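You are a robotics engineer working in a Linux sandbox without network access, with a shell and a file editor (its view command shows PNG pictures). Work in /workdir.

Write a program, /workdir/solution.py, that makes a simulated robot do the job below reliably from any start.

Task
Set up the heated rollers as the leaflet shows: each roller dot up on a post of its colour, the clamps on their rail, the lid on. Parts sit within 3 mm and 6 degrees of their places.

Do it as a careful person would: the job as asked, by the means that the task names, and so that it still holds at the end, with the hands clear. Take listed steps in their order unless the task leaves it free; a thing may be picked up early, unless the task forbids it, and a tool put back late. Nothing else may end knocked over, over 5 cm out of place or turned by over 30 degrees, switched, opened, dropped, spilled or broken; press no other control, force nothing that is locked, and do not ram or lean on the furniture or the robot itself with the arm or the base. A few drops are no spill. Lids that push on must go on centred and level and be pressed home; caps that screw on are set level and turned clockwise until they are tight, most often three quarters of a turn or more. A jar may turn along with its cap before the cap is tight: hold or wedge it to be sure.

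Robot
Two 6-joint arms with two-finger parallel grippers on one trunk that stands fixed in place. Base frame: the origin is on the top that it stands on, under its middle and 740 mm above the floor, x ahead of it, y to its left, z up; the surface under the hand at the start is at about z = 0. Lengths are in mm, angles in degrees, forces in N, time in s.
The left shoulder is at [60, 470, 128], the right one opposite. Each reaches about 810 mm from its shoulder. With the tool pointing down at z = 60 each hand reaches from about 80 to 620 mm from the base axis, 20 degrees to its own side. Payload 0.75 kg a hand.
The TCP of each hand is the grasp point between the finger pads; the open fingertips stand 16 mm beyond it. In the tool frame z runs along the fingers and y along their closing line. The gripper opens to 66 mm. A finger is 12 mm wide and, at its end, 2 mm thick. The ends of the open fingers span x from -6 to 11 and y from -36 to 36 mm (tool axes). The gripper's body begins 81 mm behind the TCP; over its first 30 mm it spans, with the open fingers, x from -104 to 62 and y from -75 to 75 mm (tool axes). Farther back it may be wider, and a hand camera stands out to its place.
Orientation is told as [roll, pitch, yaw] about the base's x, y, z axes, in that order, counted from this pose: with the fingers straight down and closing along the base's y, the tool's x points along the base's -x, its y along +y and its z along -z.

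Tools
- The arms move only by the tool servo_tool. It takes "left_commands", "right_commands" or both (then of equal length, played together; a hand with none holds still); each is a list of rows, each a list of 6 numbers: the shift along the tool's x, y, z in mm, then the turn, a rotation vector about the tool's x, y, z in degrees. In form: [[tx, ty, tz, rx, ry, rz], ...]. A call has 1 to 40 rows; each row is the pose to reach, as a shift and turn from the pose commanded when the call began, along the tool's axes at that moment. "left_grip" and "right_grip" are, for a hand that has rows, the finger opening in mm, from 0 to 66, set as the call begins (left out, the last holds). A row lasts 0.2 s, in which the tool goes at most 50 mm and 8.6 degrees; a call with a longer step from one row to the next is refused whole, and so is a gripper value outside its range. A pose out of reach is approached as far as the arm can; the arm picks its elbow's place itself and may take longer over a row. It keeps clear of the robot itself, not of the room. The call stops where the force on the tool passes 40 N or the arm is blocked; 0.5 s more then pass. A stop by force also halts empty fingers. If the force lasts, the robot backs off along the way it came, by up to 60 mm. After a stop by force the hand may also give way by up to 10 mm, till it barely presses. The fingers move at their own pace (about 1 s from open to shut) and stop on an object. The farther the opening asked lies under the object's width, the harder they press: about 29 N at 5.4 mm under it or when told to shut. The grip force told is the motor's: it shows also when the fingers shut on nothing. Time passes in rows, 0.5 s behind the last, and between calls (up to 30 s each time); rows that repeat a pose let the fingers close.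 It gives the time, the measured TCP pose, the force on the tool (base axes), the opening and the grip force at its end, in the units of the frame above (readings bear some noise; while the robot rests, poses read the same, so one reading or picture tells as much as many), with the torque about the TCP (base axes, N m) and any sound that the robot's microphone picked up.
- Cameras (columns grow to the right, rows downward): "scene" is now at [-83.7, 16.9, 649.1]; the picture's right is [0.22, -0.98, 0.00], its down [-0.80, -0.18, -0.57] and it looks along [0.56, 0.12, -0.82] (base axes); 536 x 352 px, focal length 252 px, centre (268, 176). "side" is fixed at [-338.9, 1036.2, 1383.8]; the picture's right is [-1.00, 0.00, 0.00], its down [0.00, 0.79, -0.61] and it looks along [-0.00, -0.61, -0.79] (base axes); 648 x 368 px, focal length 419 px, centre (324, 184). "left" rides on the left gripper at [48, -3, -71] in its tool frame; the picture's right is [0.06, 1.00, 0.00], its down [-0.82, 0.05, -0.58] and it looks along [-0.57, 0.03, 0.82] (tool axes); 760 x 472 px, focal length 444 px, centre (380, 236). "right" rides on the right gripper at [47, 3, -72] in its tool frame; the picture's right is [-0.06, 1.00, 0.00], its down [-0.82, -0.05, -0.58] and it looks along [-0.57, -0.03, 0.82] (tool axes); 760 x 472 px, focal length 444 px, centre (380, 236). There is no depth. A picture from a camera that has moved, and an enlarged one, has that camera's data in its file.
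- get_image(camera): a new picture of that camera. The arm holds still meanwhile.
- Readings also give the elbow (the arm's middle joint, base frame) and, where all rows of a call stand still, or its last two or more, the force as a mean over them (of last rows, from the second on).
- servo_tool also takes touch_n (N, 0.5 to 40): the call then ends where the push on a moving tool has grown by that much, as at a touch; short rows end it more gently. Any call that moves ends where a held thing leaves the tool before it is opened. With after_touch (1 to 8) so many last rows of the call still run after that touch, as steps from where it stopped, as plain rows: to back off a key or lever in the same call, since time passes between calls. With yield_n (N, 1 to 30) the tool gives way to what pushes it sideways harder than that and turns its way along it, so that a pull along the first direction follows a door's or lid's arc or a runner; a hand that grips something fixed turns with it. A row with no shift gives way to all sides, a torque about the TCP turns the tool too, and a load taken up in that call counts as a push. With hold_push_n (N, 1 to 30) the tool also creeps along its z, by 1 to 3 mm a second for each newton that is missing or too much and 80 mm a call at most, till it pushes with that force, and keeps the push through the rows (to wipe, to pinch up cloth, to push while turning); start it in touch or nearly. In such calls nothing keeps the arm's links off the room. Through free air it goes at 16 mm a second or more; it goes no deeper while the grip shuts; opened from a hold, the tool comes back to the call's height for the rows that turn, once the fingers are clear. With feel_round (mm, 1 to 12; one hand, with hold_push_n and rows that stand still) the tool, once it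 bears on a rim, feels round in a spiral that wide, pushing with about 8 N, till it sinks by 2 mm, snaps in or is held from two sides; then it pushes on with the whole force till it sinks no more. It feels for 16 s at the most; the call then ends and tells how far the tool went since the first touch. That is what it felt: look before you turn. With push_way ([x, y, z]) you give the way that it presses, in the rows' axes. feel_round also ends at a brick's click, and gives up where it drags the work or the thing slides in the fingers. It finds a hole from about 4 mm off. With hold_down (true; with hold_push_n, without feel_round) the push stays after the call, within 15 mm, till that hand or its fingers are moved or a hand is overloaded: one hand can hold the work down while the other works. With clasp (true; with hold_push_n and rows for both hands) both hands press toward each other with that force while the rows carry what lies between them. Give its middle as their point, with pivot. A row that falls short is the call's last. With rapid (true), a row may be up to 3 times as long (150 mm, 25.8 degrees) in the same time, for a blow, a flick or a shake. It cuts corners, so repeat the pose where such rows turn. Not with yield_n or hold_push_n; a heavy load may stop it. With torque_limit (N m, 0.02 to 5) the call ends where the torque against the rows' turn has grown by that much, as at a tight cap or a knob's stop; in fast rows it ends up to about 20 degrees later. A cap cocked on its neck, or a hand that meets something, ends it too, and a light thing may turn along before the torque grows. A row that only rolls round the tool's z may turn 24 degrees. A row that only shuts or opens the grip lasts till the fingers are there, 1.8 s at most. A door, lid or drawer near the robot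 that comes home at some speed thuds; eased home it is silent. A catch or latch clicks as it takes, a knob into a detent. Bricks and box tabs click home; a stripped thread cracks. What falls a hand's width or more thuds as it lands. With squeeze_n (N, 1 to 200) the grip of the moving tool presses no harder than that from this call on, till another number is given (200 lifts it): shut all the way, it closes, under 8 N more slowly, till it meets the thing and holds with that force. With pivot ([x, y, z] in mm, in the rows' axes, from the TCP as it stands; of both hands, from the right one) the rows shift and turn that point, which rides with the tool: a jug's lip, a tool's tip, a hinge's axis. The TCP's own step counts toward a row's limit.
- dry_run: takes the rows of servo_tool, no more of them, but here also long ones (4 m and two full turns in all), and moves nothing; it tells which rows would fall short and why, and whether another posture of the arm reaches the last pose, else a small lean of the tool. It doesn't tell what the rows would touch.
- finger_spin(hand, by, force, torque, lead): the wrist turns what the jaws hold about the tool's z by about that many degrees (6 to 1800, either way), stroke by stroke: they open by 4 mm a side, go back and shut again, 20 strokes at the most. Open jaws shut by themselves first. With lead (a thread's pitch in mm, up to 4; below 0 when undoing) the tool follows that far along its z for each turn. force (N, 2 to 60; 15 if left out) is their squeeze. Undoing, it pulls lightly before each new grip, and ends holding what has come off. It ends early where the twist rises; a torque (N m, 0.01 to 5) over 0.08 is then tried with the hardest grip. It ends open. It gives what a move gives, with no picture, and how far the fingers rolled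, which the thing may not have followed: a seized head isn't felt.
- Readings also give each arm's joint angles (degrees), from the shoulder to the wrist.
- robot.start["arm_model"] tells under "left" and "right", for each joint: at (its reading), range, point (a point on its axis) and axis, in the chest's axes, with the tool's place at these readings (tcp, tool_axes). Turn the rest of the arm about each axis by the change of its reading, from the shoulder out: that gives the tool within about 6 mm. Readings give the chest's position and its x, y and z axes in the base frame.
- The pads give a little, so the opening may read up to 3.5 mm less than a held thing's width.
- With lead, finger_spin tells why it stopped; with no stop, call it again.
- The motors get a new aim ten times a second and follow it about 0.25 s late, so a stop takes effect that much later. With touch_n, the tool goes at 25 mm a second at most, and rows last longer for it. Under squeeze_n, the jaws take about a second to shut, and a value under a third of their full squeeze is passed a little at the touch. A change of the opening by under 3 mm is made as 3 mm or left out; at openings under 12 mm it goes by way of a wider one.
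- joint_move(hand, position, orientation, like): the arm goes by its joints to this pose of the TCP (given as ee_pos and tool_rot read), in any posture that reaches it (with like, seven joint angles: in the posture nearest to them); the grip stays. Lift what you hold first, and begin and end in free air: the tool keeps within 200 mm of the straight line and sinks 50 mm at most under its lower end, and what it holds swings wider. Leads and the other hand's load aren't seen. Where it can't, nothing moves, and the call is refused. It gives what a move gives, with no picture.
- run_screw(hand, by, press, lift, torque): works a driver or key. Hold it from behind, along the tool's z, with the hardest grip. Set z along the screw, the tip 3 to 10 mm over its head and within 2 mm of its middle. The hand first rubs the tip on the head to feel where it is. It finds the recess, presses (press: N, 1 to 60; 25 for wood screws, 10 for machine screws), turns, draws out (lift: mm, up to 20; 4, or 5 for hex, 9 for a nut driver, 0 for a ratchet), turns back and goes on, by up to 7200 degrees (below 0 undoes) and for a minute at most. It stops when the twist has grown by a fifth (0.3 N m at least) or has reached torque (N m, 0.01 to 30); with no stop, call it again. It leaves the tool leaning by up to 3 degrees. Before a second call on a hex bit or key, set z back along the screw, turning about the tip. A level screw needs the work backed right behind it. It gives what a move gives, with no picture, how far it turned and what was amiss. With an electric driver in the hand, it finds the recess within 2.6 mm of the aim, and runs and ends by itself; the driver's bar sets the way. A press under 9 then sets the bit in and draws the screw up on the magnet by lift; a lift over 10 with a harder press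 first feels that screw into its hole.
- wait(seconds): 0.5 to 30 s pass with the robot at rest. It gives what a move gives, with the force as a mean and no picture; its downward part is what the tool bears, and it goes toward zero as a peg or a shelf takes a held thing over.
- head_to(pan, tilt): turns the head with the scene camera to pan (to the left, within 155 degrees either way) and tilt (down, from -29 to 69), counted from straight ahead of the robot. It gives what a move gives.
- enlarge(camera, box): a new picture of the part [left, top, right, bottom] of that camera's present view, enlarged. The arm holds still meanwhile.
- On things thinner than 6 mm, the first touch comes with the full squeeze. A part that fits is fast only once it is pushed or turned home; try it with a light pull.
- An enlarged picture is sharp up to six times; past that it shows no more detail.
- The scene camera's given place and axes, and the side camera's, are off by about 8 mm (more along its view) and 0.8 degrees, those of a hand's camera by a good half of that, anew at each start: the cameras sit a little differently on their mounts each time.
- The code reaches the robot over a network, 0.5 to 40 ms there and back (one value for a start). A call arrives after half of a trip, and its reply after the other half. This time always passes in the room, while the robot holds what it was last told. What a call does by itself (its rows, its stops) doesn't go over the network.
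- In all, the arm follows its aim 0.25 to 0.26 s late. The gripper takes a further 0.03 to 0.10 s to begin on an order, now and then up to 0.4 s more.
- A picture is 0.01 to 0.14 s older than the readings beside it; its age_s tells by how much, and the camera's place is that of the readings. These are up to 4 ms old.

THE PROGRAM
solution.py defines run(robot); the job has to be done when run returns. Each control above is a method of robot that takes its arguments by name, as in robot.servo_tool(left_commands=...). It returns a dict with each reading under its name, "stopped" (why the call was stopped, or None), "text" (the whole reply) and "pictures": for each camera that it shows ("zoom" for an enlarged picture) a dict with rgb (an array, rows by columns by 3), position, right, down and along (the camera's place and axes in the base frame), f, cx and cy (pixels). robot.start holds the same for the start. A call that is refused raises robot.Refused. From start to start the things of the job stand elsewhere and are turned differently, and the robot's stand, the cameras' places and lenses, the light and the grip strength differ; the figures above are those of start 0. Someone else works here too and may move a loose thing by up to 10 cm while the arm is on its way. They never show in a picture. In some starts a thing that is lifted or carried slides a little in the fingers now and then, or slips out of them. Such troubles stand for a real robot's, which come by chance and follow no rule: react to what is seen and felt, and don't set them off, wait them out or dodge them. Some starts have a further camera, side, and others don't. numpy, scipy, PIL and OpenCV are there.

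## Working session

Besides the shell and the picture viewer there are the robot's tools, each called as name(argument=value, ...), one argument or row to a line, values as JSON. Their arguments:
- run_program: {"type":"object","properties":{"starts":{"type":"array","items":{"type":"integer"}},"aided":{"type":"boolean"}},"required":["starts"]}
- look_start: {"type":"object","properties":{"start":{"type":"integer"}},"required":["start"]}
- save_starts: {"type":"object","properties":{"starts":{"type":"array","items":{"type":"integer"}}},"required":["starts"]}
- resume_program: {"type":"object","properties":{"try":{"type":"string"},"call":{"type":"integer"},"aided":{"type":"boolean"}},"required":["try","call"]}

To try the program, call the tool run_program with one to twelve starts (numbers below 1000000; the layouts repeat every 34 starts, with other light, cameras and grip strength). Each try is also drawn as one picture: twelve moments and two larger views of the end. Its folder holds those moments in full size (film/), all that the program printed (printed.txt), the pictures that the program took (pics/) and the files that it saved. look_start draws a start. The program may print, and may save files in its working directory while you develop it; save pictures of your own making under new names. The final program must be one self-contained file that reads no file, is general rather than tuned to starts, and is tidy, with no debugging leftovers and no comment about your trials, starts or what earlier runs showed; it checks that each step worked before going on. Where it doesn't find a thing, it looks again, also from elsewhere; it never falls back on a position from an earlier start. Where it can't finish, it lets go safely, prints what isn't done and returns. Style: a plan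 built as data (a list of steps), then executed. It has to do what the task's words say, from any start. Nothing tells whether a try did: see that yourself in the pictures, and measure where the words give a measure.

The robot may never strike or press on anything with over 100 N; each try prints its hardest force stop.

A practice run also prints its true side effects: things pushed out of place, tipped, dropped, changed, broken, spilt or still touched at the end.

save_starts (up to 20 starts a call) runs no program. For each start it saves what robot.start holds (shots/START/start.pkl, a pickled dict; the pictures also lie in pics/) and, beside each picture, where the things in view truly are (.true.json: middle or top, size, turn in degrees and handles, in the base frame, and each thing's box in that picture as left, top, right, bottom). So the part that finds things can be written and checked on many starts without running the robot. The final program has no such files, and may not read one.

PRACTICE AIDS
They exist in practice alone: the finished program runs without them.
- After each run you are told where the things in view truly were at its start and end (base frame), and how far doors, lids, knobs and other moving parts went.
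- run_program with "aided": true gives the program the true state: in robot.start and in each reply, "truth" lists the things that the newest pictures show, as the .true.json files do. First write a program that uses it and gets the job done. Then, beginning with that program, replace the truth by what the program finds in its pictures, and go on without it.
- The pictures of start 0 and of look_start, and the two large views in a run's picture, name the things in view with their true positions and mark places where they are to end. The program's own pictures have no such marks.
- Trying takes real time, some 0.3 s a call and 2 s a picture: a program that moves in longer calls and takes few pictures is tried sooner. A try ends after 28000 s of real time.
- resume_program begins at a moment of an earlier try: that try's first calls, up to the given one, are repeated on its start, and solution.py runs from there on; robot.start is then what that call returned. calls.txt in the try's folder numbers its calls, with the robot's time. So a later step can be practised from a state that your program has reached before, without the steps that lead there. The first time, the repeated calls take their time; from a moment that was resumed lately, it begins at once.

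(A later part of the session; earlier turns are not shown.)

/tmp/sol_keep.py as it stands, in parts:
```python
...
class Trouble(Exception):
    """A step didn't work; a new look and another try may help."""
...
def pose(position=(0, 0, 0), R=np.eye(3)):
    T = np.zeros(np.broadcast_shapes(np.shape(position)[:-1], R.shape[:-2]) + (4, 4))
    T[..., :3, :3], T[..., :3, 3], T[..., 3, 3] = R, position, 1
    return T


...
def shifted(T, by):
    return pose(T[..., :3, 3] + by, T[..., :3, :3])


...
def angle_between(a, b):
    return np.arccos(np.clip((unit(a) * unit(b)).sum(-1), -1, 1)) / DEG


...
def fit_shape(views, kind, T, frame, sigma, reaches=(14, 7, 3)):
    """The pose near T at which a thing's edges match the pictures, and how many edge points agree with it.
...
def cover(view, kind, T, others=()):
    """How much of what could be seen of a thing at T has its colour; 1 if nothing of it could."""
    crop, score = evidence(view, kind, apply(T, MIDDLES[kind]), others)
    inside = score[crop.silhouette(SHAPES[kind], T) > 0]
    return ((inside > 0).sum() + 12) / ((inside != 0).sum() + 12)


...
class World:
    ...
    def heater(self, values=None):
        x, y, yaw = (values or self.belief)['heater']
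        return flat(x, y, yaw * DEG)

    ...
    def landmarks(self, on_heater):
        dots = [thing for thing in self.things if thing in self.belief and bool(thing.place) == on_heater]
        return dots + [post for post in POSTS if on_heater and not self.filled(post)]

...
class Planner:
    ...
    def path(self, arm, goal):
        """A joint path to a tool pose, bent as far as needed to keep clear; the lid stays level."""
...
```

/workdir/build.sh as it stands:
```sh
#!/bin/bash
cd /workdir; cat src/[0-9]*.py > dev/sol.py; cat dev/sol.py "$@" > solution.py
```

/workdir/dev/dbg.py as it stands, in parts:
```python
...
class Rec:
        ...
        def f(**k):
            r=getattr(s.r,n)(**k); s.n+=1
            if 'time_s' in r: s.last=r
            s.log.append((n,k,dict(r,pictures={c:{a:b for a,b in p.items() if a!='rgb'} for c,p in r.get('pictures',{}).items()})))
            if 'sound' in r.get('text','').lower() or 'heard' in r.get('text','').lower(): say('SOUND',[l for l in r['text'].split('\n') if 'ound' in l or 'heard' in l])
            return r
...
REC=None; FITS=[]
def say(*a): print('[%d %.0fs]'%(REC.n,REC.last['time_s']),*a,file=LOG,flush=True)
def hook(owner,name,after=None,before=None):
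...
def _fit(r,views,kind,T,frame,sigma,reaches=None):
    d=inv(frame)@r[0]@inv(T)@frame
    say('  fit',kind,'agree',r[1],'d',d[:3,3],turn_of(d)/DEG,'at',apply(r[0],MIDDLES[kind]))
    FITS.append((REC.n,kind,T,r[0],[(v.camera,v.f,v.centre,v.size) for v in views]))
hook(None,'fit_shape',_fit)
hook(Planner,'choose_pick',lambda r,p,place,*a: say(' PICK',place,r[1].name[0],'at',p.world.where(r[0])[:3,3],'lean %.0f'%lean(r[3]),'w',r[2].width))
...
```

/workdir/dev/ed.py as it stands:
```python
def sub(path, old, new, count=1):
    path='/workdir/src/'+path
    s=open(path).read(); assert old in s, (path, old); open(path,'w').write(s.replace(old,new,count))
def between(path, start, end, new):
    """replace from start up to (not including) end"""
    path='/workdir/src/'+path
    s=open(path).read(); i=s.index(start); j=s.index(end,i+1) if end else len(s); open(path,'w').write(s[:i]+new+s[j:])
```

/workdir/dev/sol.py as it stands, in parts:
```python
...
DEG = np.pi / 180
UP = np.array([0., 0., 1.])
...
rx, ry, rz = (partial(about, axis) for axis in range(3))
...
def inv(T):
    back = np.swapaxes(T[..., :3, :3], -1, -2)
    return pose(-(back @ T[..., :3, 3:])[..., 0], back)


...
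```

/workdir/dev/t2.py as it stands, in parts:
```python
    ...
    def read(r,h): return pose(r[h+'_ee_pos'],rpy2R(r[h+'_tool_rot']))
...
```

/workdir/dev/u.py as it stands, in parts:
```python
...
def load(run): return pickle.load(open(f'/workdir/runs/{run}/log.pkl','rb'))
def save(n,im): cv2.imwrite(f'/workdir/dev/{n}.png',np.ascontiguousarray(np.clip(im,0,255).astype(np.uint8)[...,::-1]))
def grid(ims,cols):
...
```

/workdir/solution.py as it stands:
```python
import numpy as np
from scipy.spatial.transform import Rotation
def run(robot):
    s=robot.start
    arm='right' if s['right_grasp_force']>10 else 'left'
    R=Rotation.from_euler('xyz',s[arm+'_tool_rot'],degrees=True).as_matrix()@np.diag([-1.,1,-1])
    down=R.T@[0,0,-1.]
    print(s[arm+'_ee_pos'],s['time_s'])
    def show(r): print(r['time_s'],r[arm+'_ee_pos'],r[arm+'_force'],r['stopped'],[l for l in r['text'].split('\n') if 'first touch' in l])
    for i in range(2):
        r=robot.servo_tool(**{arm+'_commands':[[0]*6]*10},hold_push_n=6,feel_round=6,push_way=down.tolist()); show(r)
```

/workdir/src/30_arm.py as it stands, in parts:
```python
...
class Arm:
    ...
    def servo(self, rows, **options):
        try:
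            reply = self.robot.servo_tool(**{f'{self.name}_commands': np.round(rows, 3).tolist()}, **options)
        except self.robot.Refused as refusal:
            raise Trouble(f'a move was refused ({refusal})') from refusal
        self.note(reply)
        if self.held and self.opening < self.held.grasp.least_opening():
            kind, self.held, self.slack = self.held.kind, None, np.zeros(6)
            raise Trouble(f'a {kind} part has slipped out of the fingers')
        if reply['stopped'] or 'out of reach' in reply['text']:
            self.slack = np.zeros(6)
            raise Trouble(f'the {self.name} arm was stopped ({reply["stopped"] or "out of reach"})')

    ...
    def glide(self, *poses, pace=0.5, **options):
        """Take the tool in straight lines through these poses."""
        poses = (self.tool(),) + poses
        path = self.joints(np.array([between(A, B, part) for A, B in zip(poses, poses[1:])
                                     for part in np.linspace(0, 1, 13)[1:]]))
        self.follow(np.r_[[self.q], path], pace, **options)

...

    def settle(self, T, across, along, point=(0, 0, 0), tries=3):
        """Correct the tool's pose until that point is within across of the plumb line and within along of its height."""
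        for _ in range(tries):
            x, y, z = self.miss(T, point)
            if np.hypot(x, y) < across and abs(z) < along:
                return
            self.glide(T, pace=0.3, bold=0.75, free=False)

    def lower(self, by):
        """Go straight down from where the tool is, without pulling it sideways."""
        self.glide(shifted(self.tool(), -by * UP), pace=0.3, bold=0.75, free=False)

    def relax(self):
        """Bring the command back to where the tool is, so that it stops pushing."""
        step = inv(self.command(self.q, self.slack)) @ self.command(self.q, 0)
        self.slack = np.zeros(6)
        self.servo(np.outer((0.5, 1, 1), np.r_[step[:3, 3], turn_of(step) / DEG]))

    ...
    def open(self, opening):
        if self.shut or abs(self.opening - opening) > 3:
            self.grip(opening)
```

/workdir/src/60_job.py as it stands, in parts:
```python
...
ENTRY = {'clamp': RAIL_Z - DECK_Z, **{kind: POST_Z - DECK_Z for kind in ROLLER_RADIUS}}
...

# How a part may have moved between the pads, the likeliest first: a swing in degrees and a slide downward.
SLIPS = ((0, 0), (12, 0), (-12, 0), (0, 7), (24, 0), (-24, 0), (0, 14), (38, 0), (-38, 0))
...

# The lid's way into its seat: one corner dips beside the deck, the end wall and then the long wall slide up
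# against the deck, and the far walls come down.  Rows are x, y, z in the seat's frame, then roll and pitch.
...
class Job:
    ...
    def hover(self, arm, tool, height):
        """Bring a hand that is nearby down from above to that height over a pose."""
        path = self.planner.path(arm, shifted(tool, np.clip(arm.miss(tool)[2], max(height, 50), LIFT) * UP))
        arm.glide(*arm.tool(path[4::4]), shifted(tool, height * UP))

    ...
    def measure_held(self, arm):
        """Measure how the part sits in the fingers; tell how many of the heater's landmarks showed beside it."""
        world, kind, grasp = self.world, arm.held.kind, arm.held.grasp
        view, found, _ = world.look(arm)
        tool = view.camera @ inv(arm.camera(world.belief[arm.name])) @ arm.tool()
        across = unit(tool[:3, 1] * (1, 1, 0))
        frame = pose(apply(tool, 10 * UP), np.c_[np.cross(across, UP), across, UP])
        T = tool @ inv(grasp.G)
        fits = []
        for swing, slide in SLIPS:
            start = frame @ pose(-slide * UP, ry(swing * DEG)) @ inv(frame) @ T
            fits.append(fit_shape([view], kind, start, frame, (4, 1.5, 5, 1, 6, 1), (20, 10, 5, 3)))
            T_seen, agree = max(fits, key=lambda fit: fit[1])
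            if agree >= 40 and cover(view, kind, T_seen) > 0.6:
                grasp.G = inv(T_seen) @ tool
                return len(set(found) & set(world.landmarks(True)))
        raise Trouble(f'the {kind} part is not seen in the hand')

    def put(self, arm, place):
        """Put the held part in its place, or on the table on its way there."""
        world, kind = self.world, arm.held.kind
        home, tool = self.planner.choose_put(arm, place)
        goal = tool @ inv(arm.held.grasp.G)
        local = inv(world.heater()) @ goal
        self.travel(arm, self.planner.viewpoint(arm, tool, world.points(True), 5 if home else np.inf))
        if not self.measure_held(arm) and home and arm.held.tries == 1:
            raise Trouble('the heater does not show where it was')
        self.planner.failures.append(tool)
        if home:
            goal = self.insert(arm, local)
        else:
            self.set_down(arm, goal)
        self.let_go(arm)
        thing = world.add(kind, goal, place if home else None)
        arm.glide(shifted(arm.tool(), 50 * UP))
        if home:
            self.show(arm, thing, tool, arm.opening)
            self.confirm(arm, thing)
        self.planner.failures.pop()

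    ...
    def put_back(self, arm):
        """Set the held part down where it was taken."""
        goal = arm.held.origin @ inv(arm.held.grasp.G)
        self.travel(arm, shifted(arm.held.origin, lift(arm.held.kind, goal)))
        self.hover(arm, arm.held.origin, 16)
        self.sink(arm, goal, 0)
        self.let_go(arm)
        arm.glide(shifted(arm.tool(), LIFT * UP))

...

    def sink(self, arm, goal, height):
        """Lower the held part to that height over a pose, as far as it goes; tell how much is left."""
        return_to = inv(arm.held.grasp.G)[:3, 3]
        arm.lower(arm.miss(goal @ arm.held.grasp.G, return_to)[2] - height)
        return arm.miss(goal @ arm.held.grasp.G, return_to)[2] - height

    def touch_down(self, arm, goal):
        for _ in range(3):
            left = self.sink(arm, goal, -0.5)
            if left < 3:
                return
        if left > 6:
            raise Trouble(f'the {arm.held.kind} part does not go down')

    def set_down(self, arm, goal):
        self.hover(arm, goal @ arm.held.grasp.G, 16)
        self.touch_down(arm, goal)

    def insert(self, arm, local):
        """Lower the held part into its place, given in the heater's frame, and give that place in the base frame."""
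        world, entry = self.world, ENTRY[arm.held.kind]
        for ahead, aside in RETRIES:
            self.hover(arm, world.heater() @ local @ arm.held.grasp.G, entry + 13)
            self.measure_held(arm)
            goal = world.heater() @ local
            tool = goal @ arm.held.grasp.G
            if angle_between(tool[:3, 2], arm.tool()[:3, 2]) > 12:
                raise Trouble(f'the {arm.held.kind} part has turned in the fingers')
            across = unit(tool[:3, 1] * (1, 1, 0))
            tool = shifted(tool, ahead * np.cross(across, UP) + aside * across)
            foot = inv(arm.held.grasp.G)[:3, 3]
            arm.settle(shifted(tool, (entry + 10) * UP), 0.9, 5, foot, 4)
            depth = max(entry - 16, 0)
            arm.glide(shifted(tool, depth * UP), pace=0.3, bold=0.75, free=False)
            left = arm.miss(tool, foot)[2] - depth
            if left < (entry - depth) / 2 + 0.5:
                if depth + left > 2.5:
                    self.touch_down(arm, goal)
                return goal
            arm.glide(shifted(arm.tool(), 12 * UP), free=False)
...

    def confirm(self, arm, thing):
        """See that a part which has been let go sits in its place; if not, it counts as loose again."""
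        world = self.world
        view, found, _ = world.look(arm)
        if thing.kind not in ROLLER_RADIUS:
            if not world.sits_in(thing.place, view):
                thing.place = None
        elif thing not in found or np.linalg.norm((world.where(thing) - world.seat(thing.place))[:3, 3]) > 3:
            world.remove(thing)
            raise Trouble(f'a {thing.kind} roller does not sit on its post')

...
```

resume_program(
  try="021_start8",
  call=454,
)

```text
start 8: the program ran to its end; ended at 685 s after 2 calls; force stops 0; side effects: hr lid is still touched; picture: runs/024_start8/film.png
truly, at the start (base frame, mm): roller heater middle [288.0, 38.0, 47.0], turned -147.0 degrees; large purple hair roller middle [281.0, -185.0, 35.0], turned 90.0 degrees; large purple hair roller middle [397.0, -235.0, 35.0], turned 90.0 degrees; large purple hair roller middle [339.0, -285.0, 35.0], turned 90.0 degrees; large purple hair roller middle [455.0, -335.0, 35.0], turned 90.0 degrees; medium pink hair roller middle [455.0, -185.0, 35.0], turned 90.0 degrees; medium pink hair roller middle [339.0, -235.0, 35.0], turned 90.0 degrees; medium pink hair roller middle [397.0, -285.0, 35.0], turned 90.0 degrees; medium pink hair roller middle [194.0, -397.0, 31.0], turned 164.0 degrees; small teal hair roller middle [339.0, -185.0, 35.0], turned 90.0 degrees; small teal hair roller middle [455.0, -235.0, 35.0], turned 90.0 degrees; small teal hair roller middle [230.0, -201.0, 31.0], turned 62.0 degrees; small teal hair roller middle [397.0, -335.0, 35.0], turned 90.0 degrees; small teal hair roller middle [397.0, -185.0, 35.0], turned 90.0 degrees; yellow roller clamp middle [141.0, -309.0, 19.0], turned 151.0 degrees; yellow roller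 clamp middle [339.0, -383.0, 23.0], turned -15.0 degrees
truly, at the end (base frame, mm): roller heater middle [288.0, 38.0, 47.0], turned -147.0 degrees; large purple hair roller middle [312.0, 1.0, 79.0], turned 106.0 degrees; large purple hair roller middle [268.0, -28.0, 79.0], turned 107.0 degrees; large purple hair roller middle [356.0, 31.0, 79.0], turned 124.0 degrees; large purple hair roller middle [401.0, 59.0, 79.0], turned 128.0 degrees; medium pink hair roller middle [245.0, 7.0, 79.0], turned 124.0 degrees; medium pink hair roller middle [333.0, 66.0, 79.0], turned 136.0 degrees; medium pink hair roller middle [290.0, 36.0, 79.0], turned 153.0 degrees; small teal hair roller middle [289.0, 84.0, 79.0], turned 103.0 degrees; small teal hair roller middle [325.0, 107.0, 79.0], turned 154.0 degrees; small teal hair roller middle [255.0, 61.0, 79.0], turned 108.0 degrees; small teal hair roller middle [220.0, 39.0, 79.0], turned 137.0 degrees; yellow roller clamp middle [222.0, -61.0, 67.0], turned -147.0 degrees; yellow roller clamp middle [172.0, 18.0, 67.0], turned 33.0 degrees; yellow roller clamp middle [205.0, -35.0, 67.0], turned 33.0 degrees; yellow roller clamp middle [189.0, -9.0, 67.0], turned 33.0 degrees
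[284.7, 32.2, 159.5] 660.6
668.3 [283.9, 34.2, 153.9] [0.8, -1.0, 1.9] stopped in row 10 (left hand): it sank and bears again, or is held from two sides; the commanded pose is now the measured one ['the left tool went since the first touch: [-1.6, 3.5, -5.4]']
685.2 [288.9, 47.8, 155.6] [-5.2, 2.7, 1.2] None ['the left tool went since the first touch: [4.5, 14.1, 1.4]']
```

```bash
cd /workdir/dev && cat > /tmp/e.py <<'EOF'
import sys; sys.path.insert(0,'/workdir/dev')
from ed import *
sub('30_arm.py',"""        if reply['stopped'] or 'out of reach' in reply['text']:
""","""        if (reply['stopped'] and 'feel_round' not in options) or 'out of reach' in reply['text']:
""")
sub('30_arm.py',"""    def relax(self):""","""    def feel(self):
        \"\"\"Press down lightly and feel round, till what the hand holds has sunk in.\"\"\"
        self.servo(np.zeros((10, 6)), hold_push_n=6, feel_round=4.5, push_way=(-self.tool()[2, :3]).tolist())
        self.slack = np.zeros(6)

    def relax(self):""")
between('60_job.py',"# How a part may have moved between","# The lid's way into","""# How a part may have moved between the pads: a swing in degrees and a slide downward.
SLIPS = [(swing, slide) for slide in (0, 8) for swing in (0, 12, -12, 25, -25, 38, -38)] + [(0, 16)]

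""")
between('60_job.py',"        T = tool @ inv(grasp.G)\n        fits = []","    def put(self","""        local = inv(frame) @ tool @ inv(grasp.G)
        fits = [fit_shape([view], kind, frame @ pose(-slide * UP, ry(swing * DEG)) @ local, frame,
                          (4, 1.5, 5, 1, 6, 1), (20, 10, 5, 3)) for swing, slide in SLIPS]
        T, agree = max(fits, key=lambda fit: fit[1] * (1.12 if fit is fits[0] else 1))
        if agree < 40 or cover(view, kind, T) < 0.6:
            raise Trouble(f'the {kind} part is not seen in the hand')
        grasp.G = inv(T) @ tool
        return len(set(found) & set(world.landmarks(True)))

""")
between('60_job.py',"    def sink(self","    def confirm(","""    def touch_down(self, arm, goal):
        \"\"\"Lower the held part to a pose, as far as it goes; tell how much is left.\"\"\"
        for _ in range(2):
            arm.lower(arm.load_height(goal) + 0.5)
            if arm.load_height(goal) < 2.5:
                break
        return arm.load_height(goal)

    def set_down(self, arm, goal):
        self.hover(arm, goal @ arm.held.grasp.G, 16)
        if self.touch_down(arm, goal) > 6:
            raise Trouble(f'the {arm.held.kind} part does not go down')

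    def insert(self, arm, local):
        \"\"\"Lower the held part into its place, given in the heater's frame, and give that place in the base frame.\"\"\"
        world, grasp, entry = self.world, arm.held.grasp, ENTRY[arm.held.kind]
        for _ in range(4):
            self.hover(arm, world.heater() @ local @ grasp.G, entry + 13)
            self.measure_held(arm)
            goal = world.heater() @ local
            tool = goal @ grasp.G
            if angle_between(tool[:3, 2], arm.tool()[:3, 2]) > 12:
                raise Trouble(f'the {arm.held.kind} part has turned in the fingers')
            arm.settle(shifted(tool, (entry + 10) * UP), 0.9, 5, inv(grasp.G)[:3, 3], 4)
            arm.glide(shifted(tool, (entry - 12) * UP), pace=0.3, bold=0.75, free=False)
            if arm.load_height(goal) > entry - 6 or self.touch_down(arm, goal) > 3.5:
                arm.feel()
            if arm.load_height(goal) < 5:
                return goal
            arm.glide(shifted(arm.tool(), (entry + 13 - arm.load_height(goal)) * UP), free=False)
        raise Trouble(f'the {arm.held.kind} part does not go in')

""")
sub('60_job.py',"        self.sink(arm, goal, 0)\n","        self.touch_down(arm, goal)\n")
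sub('30_arm.py',"""    def settle(self""","""    def load_height(self, T):
        \"\"\"How high the foot of the held part is over the pose T.\"\"\"
        return (self.tool() @ inv(self.held.grasp.G) - T)[2, 3]

    def settle(self""")
s=open('/workdir/dev/dbg.py').read()
s=s.replace("hook(None,'fit_shape',_fit)","""QUIET=[False]
def _fit2(r,*a):
    if QUIET[0] is False: _fit(r,*a)
    else: QUIET[0].append((r,a))
hook(None,'fit_shape',_fit2)
_mh=Job.measure_held
def _measure(j,arm):
    QUIET[0]=[]
    try: return _mh(j,arm)
    finally:
        fits,QUIET[0]=QUIET[0],False
        if fits:
            k=int(np.argmax([f[0][1]*(1.12 if i==0 else 1) for i,f in enumerate(fits)]))
            if k: say('  SLIP',SLIPS[k],'first',fits[0][0][1])
            _fit(fits[k][0],*fits[0][1])
Job.measure_held=_measure
hook(Arm,'feel',lambda r,a: say('   FEEL',[l[-22:] for l in REC.last['text'].split('\\n') if 'first touch' in l],str(REC.last['stopped'])[30:90],a.tool()[:3,3],'F',np.array(REC.last[a.name+'_force'])))
""")
open('/workdir/dev/dbg.py','w').write(s)
EOF
python /tmp/e.py && cd .. && ./build.sh dev/dbg.py && python -c "import ast;ast.parse(open('solution.py').read())" && grep -n "sink\|RETRIES" src/*
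```

```text
(no output)
```

run_program(
  starts=[1,7,12,14,15,16,17,19],
)

```text
start 1: the program ran to its end; ended at 817 s after 525 calls; force stops 0; side effects: none; picture: runs/025_start1/film.png
truly, at the start (base frame, mm): roller heater middle [285.0, 93.0, 47.0], turned -21.0 degrees; large purple hair roller middle [281.0, -185.0, 35.0], turned 90.0 degrees; large purple hair roller middle [397.0, -235.0, 35.0], turned 90.0 degrees; large purple hair roller middle [339.0, -285.0, 35.0], turned 90.0 degrees; large purple hair roller middle [455.0, -335.0, 35.0], turned 90.0 degrees; medium pink hair roller middle [455.0, -185.0, 35.0], turned 90.0 degrees; medium pink hair roller middle [339.0, -235.0, 35.0], turned 90.0 degrees; medium pink hair roller middle [397.0, -285.0, 35.0], turned 90.0 degrees; medium pink hair roller middle [121.0, -345.0, 31.0], turned -145.0 degrees; small teal hair roller middle [339.0, -185.0, 35.0], turned 90.0 degrees; small teal hair roller middle [455.0, -235.0, 35.0], turned 90.0 degrees; small teal hair roller middle [267.0, -229.0, 35.0], turned 85.0 degrees; small teal hair roller middle [397.0, -335.0, 35.0], turned 90.0 degrees; small teal hair roller middle [397.0, -185.0, 35.0], turned 90.0 degrees; yellow roller clamp middle [74.0, -248.0, 19.0], turned 66.0 degrees; yellow roller clamp middle [339.0, -383.0, 23.0], turned -15.0 degrees
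truly, at the end (base frame, mm): roller heater middle [285.0, 93.0, 47.0], turned -21.0 degrees; large purple hair roller middle [202.0, 173.0, 79.0], turned 115.0 degrees; large purple hair roller middle [301.0, 134.0, 79.0], turned -61.0 degrees; large purple hair roller middle [351.0, 116.0, 79.0], turned -82.0 degrees; large purple hair roller middle [252.0, 154.0, 79.0], turned 142.0 degrees; medium pink hair roller middle [187.0, 134.0, 79.0], turned 158.0 degrees; medium pink hair roller middle [237.0, 114.0, 79.0], turned 114.0 degrees; medium pink hair roller middle [286.0, 95.0, 79.0], turned 130.0 degrees; medium pink hair roller middle [336.0, 77.0, 79.0], turned 74.0 degrees; small teal hair roller middle [169.0, 98.0, 79.0], turned 127.0 degrees; small teal hair roller middle [208.0, 83.0, 79.0], turned 145.0 degrees; small teal hair roller middle [286.0, 52.0, 79.0], turned 107.0 degrees; small teal hair roller middle [325.0, 37.0, 79.0], turned 130.0 degrees; small teal hair roller middle [247.0, 68.0, 79.0], turned 129.0 degrees; yellow roller clamp middle [403.0, 97.0, 67.0], turned -22.0 degrees; yellow roller clamp middle [370.0, 12.0, 67.0], turned -21.0 degrees
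[28] a purple roller is not where it was
[525] The rollers, the clamps and the lid are in place.
[525] calls 525 sim 817 real 714

start 7: the program ran to its end; ended at 995 s after 590 calls; force stops 0; side effects: none; picture: runs/025_start7/film.png
truly, at the start (base frame, mm): roller heater middle [354.0, 116.0, 47.0], turned 36.0 degrees; large purple hair roller middle [282.0, -181.0, 35.0], turned 90.0 degrees; large purple hair roller middle [397.0, -231.0, 35.0], turned 90.0 degrees; large purple hair roller middle [339.0, -281.0, 35.0], turned 90.0 degrees; large purple hair roller middle [455.0, -331.0, 35.0], turned 90.0 degrees; medium pink hair roller middle [456.0, -181.0, 35.0], turned 90.0 degrees; medium pink hair roller middle [339.0, -231.0, 35.0], turned 90.0 degrees; medium pink hair roller middle [397.0, -281.0, 35.0], turned 90.0 degrees; medium pink hair roller middle [192.0, -280.0, 31.0], turned 124.0 degrees; small teal hair roller middle [340.0, -181.0, 35.0], turned 90.0 degrees; small teal hair roller middle [455.0, -231.0, 35.0], turned 90.0 degrees; small teal hair roller middle [201.0, -224.0, 31.0], turned -137.0 degrees; small teal hair roller middle [397.0, -331.0, 35.0], turned 90.0 degrees; small teal hair roller middle [398.0, -181.0, 35.0], turned 90.0 degrees; yellow roller clamp middle [251.0, -253.0, 21.0], turned -4.0 degrees; yellow roller clamp middle [339.0, -379.0, 23.0], turned -15.0 degrees
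truly, at the end (base frame, mm): roller heater middle [354.0, 116.0, 47.0], turned 36.0 degrees; large purple hair roller middle [286.0, 121.0, 79.0], turned 81.0 degrees; large purple hair roller middle [328.0, 151.0, 79.0], turned -177.0 degrees; large purple hair roller middle [371.0, 183.0, 79.0], turned -157.0 degrees; large purple hair roller middle [243.0, 90.0, 79.0], turned 153.0 degrees; medium pink hair roller middle [310.0, 86.0, 79.0], turned 140.0 degrees; medium pink hair roller middle [267.0, 56.0, 79.0], turned 121.0 degrees; medium pink hair roller middle [353.0, 118.0, 79.0], turned 158.0 degrees; medium pink hair roller middle [396.0, 148.0, 79.0], turned -170.0 degrees; small teal hair roller middle [355.0, 70.0, 79.0], turned 83.0 degrees; small teal hair roller middle [321.0, 46.0, 79.0], turned 126.0 degrees; small teal hair roller middle [389.0, 94.0, 79.0], turned 36.0 degrees; small teal hair roller middle [422.0, 118.0, 79.0], turned 156.0 degrees; small teal hair roller middle [288.0, 21.0, 79.0], turned 123.0 degrees; yellow roller clamp middle [469.0, 143.0, 67.0], turned 36.0 degrees; yellow roller clamp middle [451.0, 167.0, 67.0], turned 36.0 degrees
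[590] The rollers, the clamps and the lid are in place.
[590] calls 590 sim 995 real 815

start 12: the program ran to its end; ended at 675 s after 428 calls; force stops 0; side effects: none; picture: runs/025_start12/film.png
truly, at the start (base frame, mm): roller heater middle [298.0, 71.0, 47.0], turned -19.0 degrees; large purple hair roller middle [281.0, -185.0, 35.0], turned 90.0 degrees; large purple hair roller middle [397.0, -235.0, 35.0], turned 90.0 degrees; large purple hair roller middle [339.0, -285.0, 35.0], turned 90.0 degrees; large purple hair roller middle [455.0, -335.0, 35.0], turned 90.0 degrees; medium pink hair roller middle [455.0, -185.0, 35.0], turned 90.0 degrees; medium pink hair roller middle [339.0, -235.0, 35.0], turned 90.0 degrees; medium pink hair roller middle [397.0, -285.0, 35.0], turned 90.0 degrees; medium pink hair roller middle [137.0, -345.0, 31.0], turned 177.0 degrees; small teal hair roller middle [339.0, -185.0, 35.0], turned 90.0 degrees; small teal hair roller middle [455.0, -235.0, 35.0], turned 90.0 degrees; small teal hair roller middle [283.0, -386.0, 35.0], turned -17.0 degrees; small teal hair roller middle [397.0, -335.0, 35.0], turned 90.0 degrees; small teal hair roller middle [397.0, -185.0, 35.0], turned 90.0 degrees; yellow roller clamp middle [99.0, -237.0, 19.0], turned -177.0 degrees; yellow roller clamp middle [339.0, -383.0, 23.0], turned -15.0 degrees
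truly, at the end (base frame, mm): roller heater middle [298.0, 71.0, 47.0], turned -19.0 degrees; large purple hair roller middle [262.0, 130.0, 79.0], turned 126.0 degrees; large purple hair roller middle [363.0, 96.0, 79.0], turned 86.0 degrees; large purple hair roller middle [312.0, 113.0, 79.0], turned 146.0 degrees; large purple hair roller middle [212.0, 146.0, 79.0], turned 147.0 degrees; medium pink hair roller middle [248.0, 90.0, 79.0], turned 116.0 degrees; medium pink hair roller middle [198.0, 107.0, 79.0], turned 113.0 degrees; medium pink hair roller middle [299.0, 73.0, 79.0], turned 145.0 degrees; medium pink hair roller middle [349.0, 56.0, 79.0], turned 35.0 degrees; small teal hair roller middle [221.0, 57.0, 79.0], turned 116.0 degrees; small teal hair roller middle [181.0, 70.0, 79.0], turned 134.0 degrees; small teal hair roller middle [261.0, 44.0, 79.0], turned 36.0 degrees; small teal hair roller middle [300.0, 30.0, 79.0], turned 146.0 degrees; small teal hair roller middle [339.0, 17.0, 79.0], turned 114.0 degrees; yellow roller clamp middle [416.0, 80.0, 67.0], turned -19.0 degrees; yellow roller clamp middle [386.0, -7.0, 67.0], turned -19.0 degrees
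[428] The rollers, the clamps and the lid are in place.
[428] calls 428 sim 675 real 605

start 14: the program ran to its end; ended at 609 s after 424 calls; force stops 0; side effects: none; picture: runs/025_start14/film.png
truly, at the start (base frame, mm): roller heater middle [271.0, -9.0, 47.0], turned 8.0 degrees; large purple hair roller middle [281.0, -185.0, 35.0], turned 90.0 degrees; large purple hair roller middle [397.0, -235.0, 35.0], turned 90.0 degrees; large purple hair roller middle [339.0, -285.0, 35.0], turned 90.0 degrees; large purple hair roller middle [455.0, -335.0, 35.0], turned 90.0 degrees; medium pink hair roller middle [455.0, -185.0, 35.0], turned 90.0 degrees; medium pink hair roller middle [339.0, -235.0, 35.0], turned 90.0 degrees; medium pink hair roller middle [397.0, -285.0, 35.0], turned 90.0 degrees; medium pink hair roller middle [183.0, -208.0, 31.0], turned -79.0 degrees; small teal hair roller middle [339.0, -185.0, 35.0], turned 90.0 degrees; small teal hair roller middle [455.0, -235.0, 35.0], turned 90.0 degrees; small teal hair roller middle [208.0, -405.0, 31.0], turned 15.0 degrees; small teal hair roller middle [397.0, -335.0, 35.0], turned 90.0 degrees; small teal hair roller middle [397.0, -185.0, 35.0], turned 90.0 degrees; yellow roller clamp middle [198.0, -261.0, 19.0], turned 160.0 degrees; yellow roller clamp middle [339.0, -383.0, 23.0], turned -15.0 degrees
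truly, at the end (base frame, mm): roller heater middle [271.0, -9.0, 47.0], turned 8.0 degrees; large purple hair roller middle [160.0, 19.0, 79.0], turned 116.0 degrees; large purple hair roller middle [212.0, 27.0, 79.0], turned 98.0 degrees; large purple hair roller middle [318.0, 42.0, 79.0], turned 113.0 degrees; large purple hair roller middle [266.0, 35.0, 79.0], turned 114.0 degrees; medium pink hair roller middle [324.0, 1.0, 79.0], turned 97.0 degrees; medium pink hair roller middle [166.0, -22.0, 79.0], turned 128.0 degrees; medium pink hair roller middle [218.0, -15.0, 79.0], turned 130.0 degrees; medium pink hair roller middle [271.0, -7.0, 79.0], turned -85.0 degrees; small teal hair roller middle [250.0, -51.0, 79.0], turned 99.0 degrees; small teal hair roller middle [292.0, -44.0, 79.0], turned 129.0 degrees; small teal hair roller middle [333.0, -39.0, 79.0], turned 23.0 degrees; small teal hair roller middle [210.0, -57.0, 79.0], turned 115.0 degrees; small teal hair roller middle [167.0, -62.0, 79.0], turned 126.0 degrees; yellow roller clamp middle [373.0, 53.0, 67.0], turned 8.0 degrees; yellow roller clamp middle [386.0, -39.0, 67.0], turned 8.0 degrees
[266] the right arm was stopped (stopped in row 4 (right hand): the arm was blocked (upper arm on something outside)
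[424] The rollers, the clamps and the lid are in place.
[424] calls 424 sim 609 real 528

start 15: the program ran to its end; ended at 849 s after 536 calls; force stops 0; side effects: none; picture: runs/025_start15/film.png
truly, at the start (base frame, mm): roller heater middle [317.0, 50.0, 47.0], turned 98.0 degrees; large purple hair roller middle [281.0, -185.0, 35.0], turned 90.0 degrees; large purple hair roller middle [397.0, -235.0, 35.0], turned 90.0 degrees; large purple hair roller middle [339.0, -285.0, 35.0], turned 90.0 degrees; large purple hair roller middle [455.0, -335.0, 35.0], turned 90.0 degrees; medium pink hair roller middle [455.0, -185.0, 35.0], turned 90.0 degrees; medium pink hair roller middle [339.0, -235.0, 35.0], turned 90.0 degrees; medium pink hair roller middle [397.0, -285.0, 35.0], turned 90.0 degrees; medium pink hair roller middle [290.0, -234.0, 35.0], turned -21.0 degrees; small teal hair roller middle [339.0, -185.0, 35.0], turned 90.0 degrees; small teal hair roller middle [455.0, -235.0, 35.0], turned 90.0 degrees; small teal hair roller middle [190.0, -362.0, 10.0], turned 136.0 degrees; small teal hair roller middle [397.0, -335.0, 35.0], turned 90.0 degrees; small teal hair roller middle [397.0, -185.0, 35.0], turned 90.0 degrees; yellow roller clamp middle [271.0, -295.0, 23.0], turned -75.0 degrees; yellow roller clamp middle [339.0, -383.0, 23.0], turned -15.0 degrees
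truly, at the end (base frame, mm): roller heater middle [317.0, 50.0, 47.0], turned 98.0 degrees; large purple hair roller middle [281.0, -9.0, 79.0], turned 100.0 degrees; large purple hair roller middle [265.0, 95.0, 79.0], turned 113.0 degrees; large purple hair roller middle [289.0, -62.0, 79.0], turned 114.0 degrees; large purple hair roller middle [273.0, 44.0, 79.0], turned 142.0 degrees; medium pink hair roller middle [307.0, 102.0, 79.0], turned 112.0 degrees; medium pink hair roller middle [315.0, 49.0, 79.0], turned 67.0 degrees; medium pink hair roller middle [323.0, -3.0, 79.0], turned 100.0 degrees; medium pink hair roller middle [331.0, -55.0, 79.0], turned -32.0 degrees; small teal hair roller middle [370.0, -54.0, 79.0], turned 84.0 degrees; small teal hair roller middle [364.0, -12.0, 79.0], turned 71.0 degrees; small teal hair roller middle [346.0, 111.0, 79.0], turned 113.0 degrees; small teal hair roller middle [353.0, 70.0, 79.0], turned 84.0 degrees; small teal hair roller middle [358.0, 29.0, 79.0], turned 109.0 degrees; yellow roller clamp middle [346.0, 165.0, 67.0], turned 99.0 degrees; yellow roller clamp middle [316.0, 159.0, 67.0], turned 99.0 degrees
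[493] the fingers have not shut on a lid part
[536] The rollers, the clamps and the lid are in place.
[536] calls 536 sim 849 real 712

start 16: the program ran to its end; ended at 746 s after 475 calls; force stops 0; side effects: none; picture: runs/025_start16/film.png
truly, at the start (base frame, mm): roller heater middle [321.0, 47.0, 47.0], turned 51.0 degrees; large purple hair roller middle [281.0, -185.0, 35.0], turned 90.0 degrees; large purple hair roller middle [397.0, -235.0, 35.0], turned 90.0 degrees; large purple hair roller middle [339.0, -285.0, 35.0], turned 90.0 degrees; large purple hair roller middle [455.0, -335.0, 35.0], turned 90.0 degrees; medium pink hair roller middle [455.0, -185.0, 35.0], turned 90.0 degrees; medium pink hair roller middle [339.0, -235.0, 35.0], turned 90.0 degrees; medium pink hair roller middle [397.0, -285.0, 35.0], turned 90.0 degrees; medium pink hair roller middle [138.0, -288.0, 31.0], turned -74.0 degrees; small teal hair roller middle [339.0, -185.0, 35.0], turned 90.0 degrees; small teal hair roller middle [455.0, -235.0, 35.0], turned 90.0 degrees; small teal hair roller middle [217.0, -236.0, 31.0], turned -3.0 degrees; small teal hair roller middle [397.0, -335.0, 35.0], turned 90.0 degrees; small teal hair roller middle [397.0, -185.0, 35.0], turned 90.0 degrees; yellow roller clamp middle [281.0, -383.0, 23.0], turned 0.0 degrees; yellow roller clamp middle [339.0, -383.0, 23.0], turned -15.0 degrees
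truly, at the end (base frame, mm): roller heater middle [321.0, 47.0, 47.0], turned 51.0 degrees; large purple hair roller middle [254.0, 33.0, 79.0], turned 112.0 degrees; large purple hair roller middle [320.0, 116.0, 79.0], turned 81.0 degrees; large purple hair roller middle [220.0, -7.0, 79.0], turned 124.0 degrees; large purple hair roller middle [286.0, 75.0, 79.0], turned 154.0 degrees; medium pink hair roller middle [319.0, 48.0, 79.0], turned 138.0 degrees; medium pink hair roller middle [253.0, -35.0, 79.0], turned 139.0 degrees; medium pink hair roller middle [286.0, 7.0, 79.0], turned 155.0 degrees; medium pink hair roller middle [352.0, 90.0, 79.0], turned 128.0 degrees; small teal hair roller middle [360.0, 35.0, 79.0], turned 110.0 degrees; small teal hair roller middle [333.0, 3.0, 79.0], turned 141.0 degrees; small teal hair roller middle [281.0, -62.0, 79.0], turned 31.0 degrees; small teal hair roller middle [387.0, 67.0, 79.0], turned 92.0 degrees; small teal hair roller middle [308.0, -30.0, 79.0], turned 123.0 degrees; yellow roller clamp middle [400.0, 122.0, 67.0], turned 51.0 degrees; yellow roller clamp middle [425.0, 103.0, 67.0], turned 51.0 degrees
[475] The rollers, the clamps and the lid are in place.
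[475] calls 475 sim 746 real 593

start 17: the program ran to its end; ended at 699 s after 450 calls; force stops 0; side effects: none; picture: runs/025_start17/film.png
truly, at the start (base frame, mm): roller heater middle [343.0, 30.0, 47.0], turned -88.0 degrees; large purple hair roller middle [281.0, -185.0, 35.0], turned 90.0 degrees; large purple hair roller middle [397.0, -235.0, 35.0], turned 90.0 degrees; large purple hair roller middle [339.0, -285.0, 35.0], turned 90.0 degrees; large purple hair roller middle [455.0, -335.0, 35.0], turned 90.0 degrees; medium pink hair roller middle [455.0, -185.0, 35.0], turned 90.0 degrees; medium pink hair roller middle [339.0, -235.0, 35.0], turned 90.0 degrees; medium pink hair roller middle [397.0, -285.0, 35.0], turned 90.0 degrees; medium pink hair roller middle [151.0, -293.0, 31.0], turned -43.0 degrees; small teal hair roller middle [339.0, -185.0, 35.0], turned 90.0 degrees; small teal hair roller middle [455.0, -235.0, 35.0], turned 90.0 degrees; small teal hair roller middle [267.0, -261.0, 35.0], turned 134.0 degrees; small teal hair roller middle [397.0, -335.0, 35.0], turned 90.0 degrees; small teal hair roller middle [397.0, -185.0, 35.0], turned 90.0 degrees; yellow roller clamp middle [146.0, -199.0, 19.0], turned 44.0 degrees; yellow roller clamp middle [339.0, -383.0, 23.0], turned -15.0 degrees
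truly, at the end (base frame, mm): roller heater middle [344.0, 30.0, 47.0], turned -88.0 degrees; large purple hair roller middle [385.0, 137.0, 79.0], turned 139.0 degrees; large purple hair roller middle [389.0, -21.0, 79.0], turned 106.0 degrees; large purple hair roller middle [388.0, 32.0, 79.0], turned 122.0 degrees; large purple hair roller middle [386.0, 85.0, 79.0], turned 128.0 degrees; medium pink hair roller middle [342.0, 136.0, 79.0], turned 145.0 degrees; medium pink hair roller middle [346.0, 30.0, 79.0], turned 92.0 degrees; medium pink hair roller middle [344.0, 83.0, 79.0], turned 121.0 degrees; medium pink hair roller middle [347.0, -22.0, 79.0], turned 155.0 degrees; small teal hair roller middle [305.0, 55.0, 79.0], turned 106.0 degrees; small teal hair roller middle [302.0, 139.0, 79.0], turned 100.0 degrees; small teal hair roller middle [306.0, 13.0, 79.0], turned 151.0 degrees; small teal hair roller middle [308.0, -28.0, 79.0], turned 107.0 degrees; small teal hair roller middle [303.0, 97.0, 79.0], turned 88.0 degrees; yellow roller clamp middle [331.0, -80.0, 67.0], turned -89.0 degrees; yellow roller clamp middle [301.0, -81.0, 67.0], turned -89.0 degrees
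[367] the right arm was stopped (out of reach)
[450] The rollers, the clamps and the lid are in place.
[450] calls 450 sim 699 real 643

start 19: the program ran to its end; ended at 744 s after 491 calls; force stops 0; side effects: none; picture: runs/025_start19/film.png
truly, at the start (base frame, mm): roller heater middle [319.0, 23.0, 47.0], turned 28.0 degrees; large purple hair roller middle [281.0, -185.0, 35.0], turned 90.0 degrees; large purple hair roller middle [397.0, -235.0, 35.0], turned 90.0 degrees; large purple hair roller middle [339.0, -285.0, 35.0], turned 90.0 degrees; large purple hair roller middle [455.0, -335.0, 35.0], turned 90.0 degrees; medium pink hair roller middle [455.0, -185.0, 35.0], turned 90.0 degrees; medium pink hair roller middle [339.0, -235.0, 35.0], turned 90.0 degrees; medium pink hair roller middle [397.0, -285.0, 35.0], turned 90.0 degrees; medium pink hair roller middle [229.0, -205.0, 31.0], turned 26.0 degrees; small teal hair roller middle [339.0, -185.0, 35.0], turned 90.0 degrees; small teal hair roller middle [455.0, -235.0, 35.0], turned 90.0 degrees; small teal hair roller middle [260.0, -384.0, 35.0], turned 39.0 degrees; small teal hair roller middle [397.0, -335.0, 35.0], turned 90.0 degrees; small teal hair roller middle [397.0, -185.0, 35.0], turned 90.0 degrees; yellow roller clamp middle [195.0, -335.0, 19.0], turned -59.0 degrees; yellow roller clamp middle [339.0, -383.0, 23.0], turned -15.0 degrees
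truly, at the end (base frame, mm): roller heater middle [319.0, 23.0, 47.0], turned 28.0 degrees; large purple hair roller middle [299.0, 63.0, 79.0], turned 103.0 degrees; large purple hair roller middle [345.0, 87.0, 79.0], turned 148.0 degrees; large purple hair roller middle [205.0, 12.0, 79.0], turned 134.0 degrees; large purple hair roller middle [252.0, 38.0, 79.0], turned 145.0 degrees; medium pink hair roller middle [319.0, 25.0, 79.0], turned 134.0 degrees; medium pink hair roller middle [365.0, 50.0, 79.0], turned 118.0 degrees; medium pink hair roller middle [224.0, -25.0, 79.0], turned 150.0 degrees; medium pink hair roller middle [271.0, 0.0, 79.0], turned 54.0 degrees; small teal hair roller middle [240.0, -62.0, 79.0], turned 118.0 degrees; small teal hair roller middle [350.0, -3.0, 79.0], turned 105.0 degrees; small teal hair roller middle [313.0, -23.0, 79.0], turned 86.0 degrees; small teal hair roller middle [277.0, -42.0, 79.0], turned 132.0 degrees; small teal hair roller middle [387.0, 17.0, 79.0], turned 117.0 degrees; yellow roller clamp middle [393.0, 116.0, 67.0], turned -152.0 degrees; yellow roller clamp middle [438.0, 33.0, 67.0], turned 28.0 degrees
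[431] the clamp part has turned in the fingers
[491] The rollers, the clamps and the lid are in place.
[491] calls 491 sim 744 real 599
```

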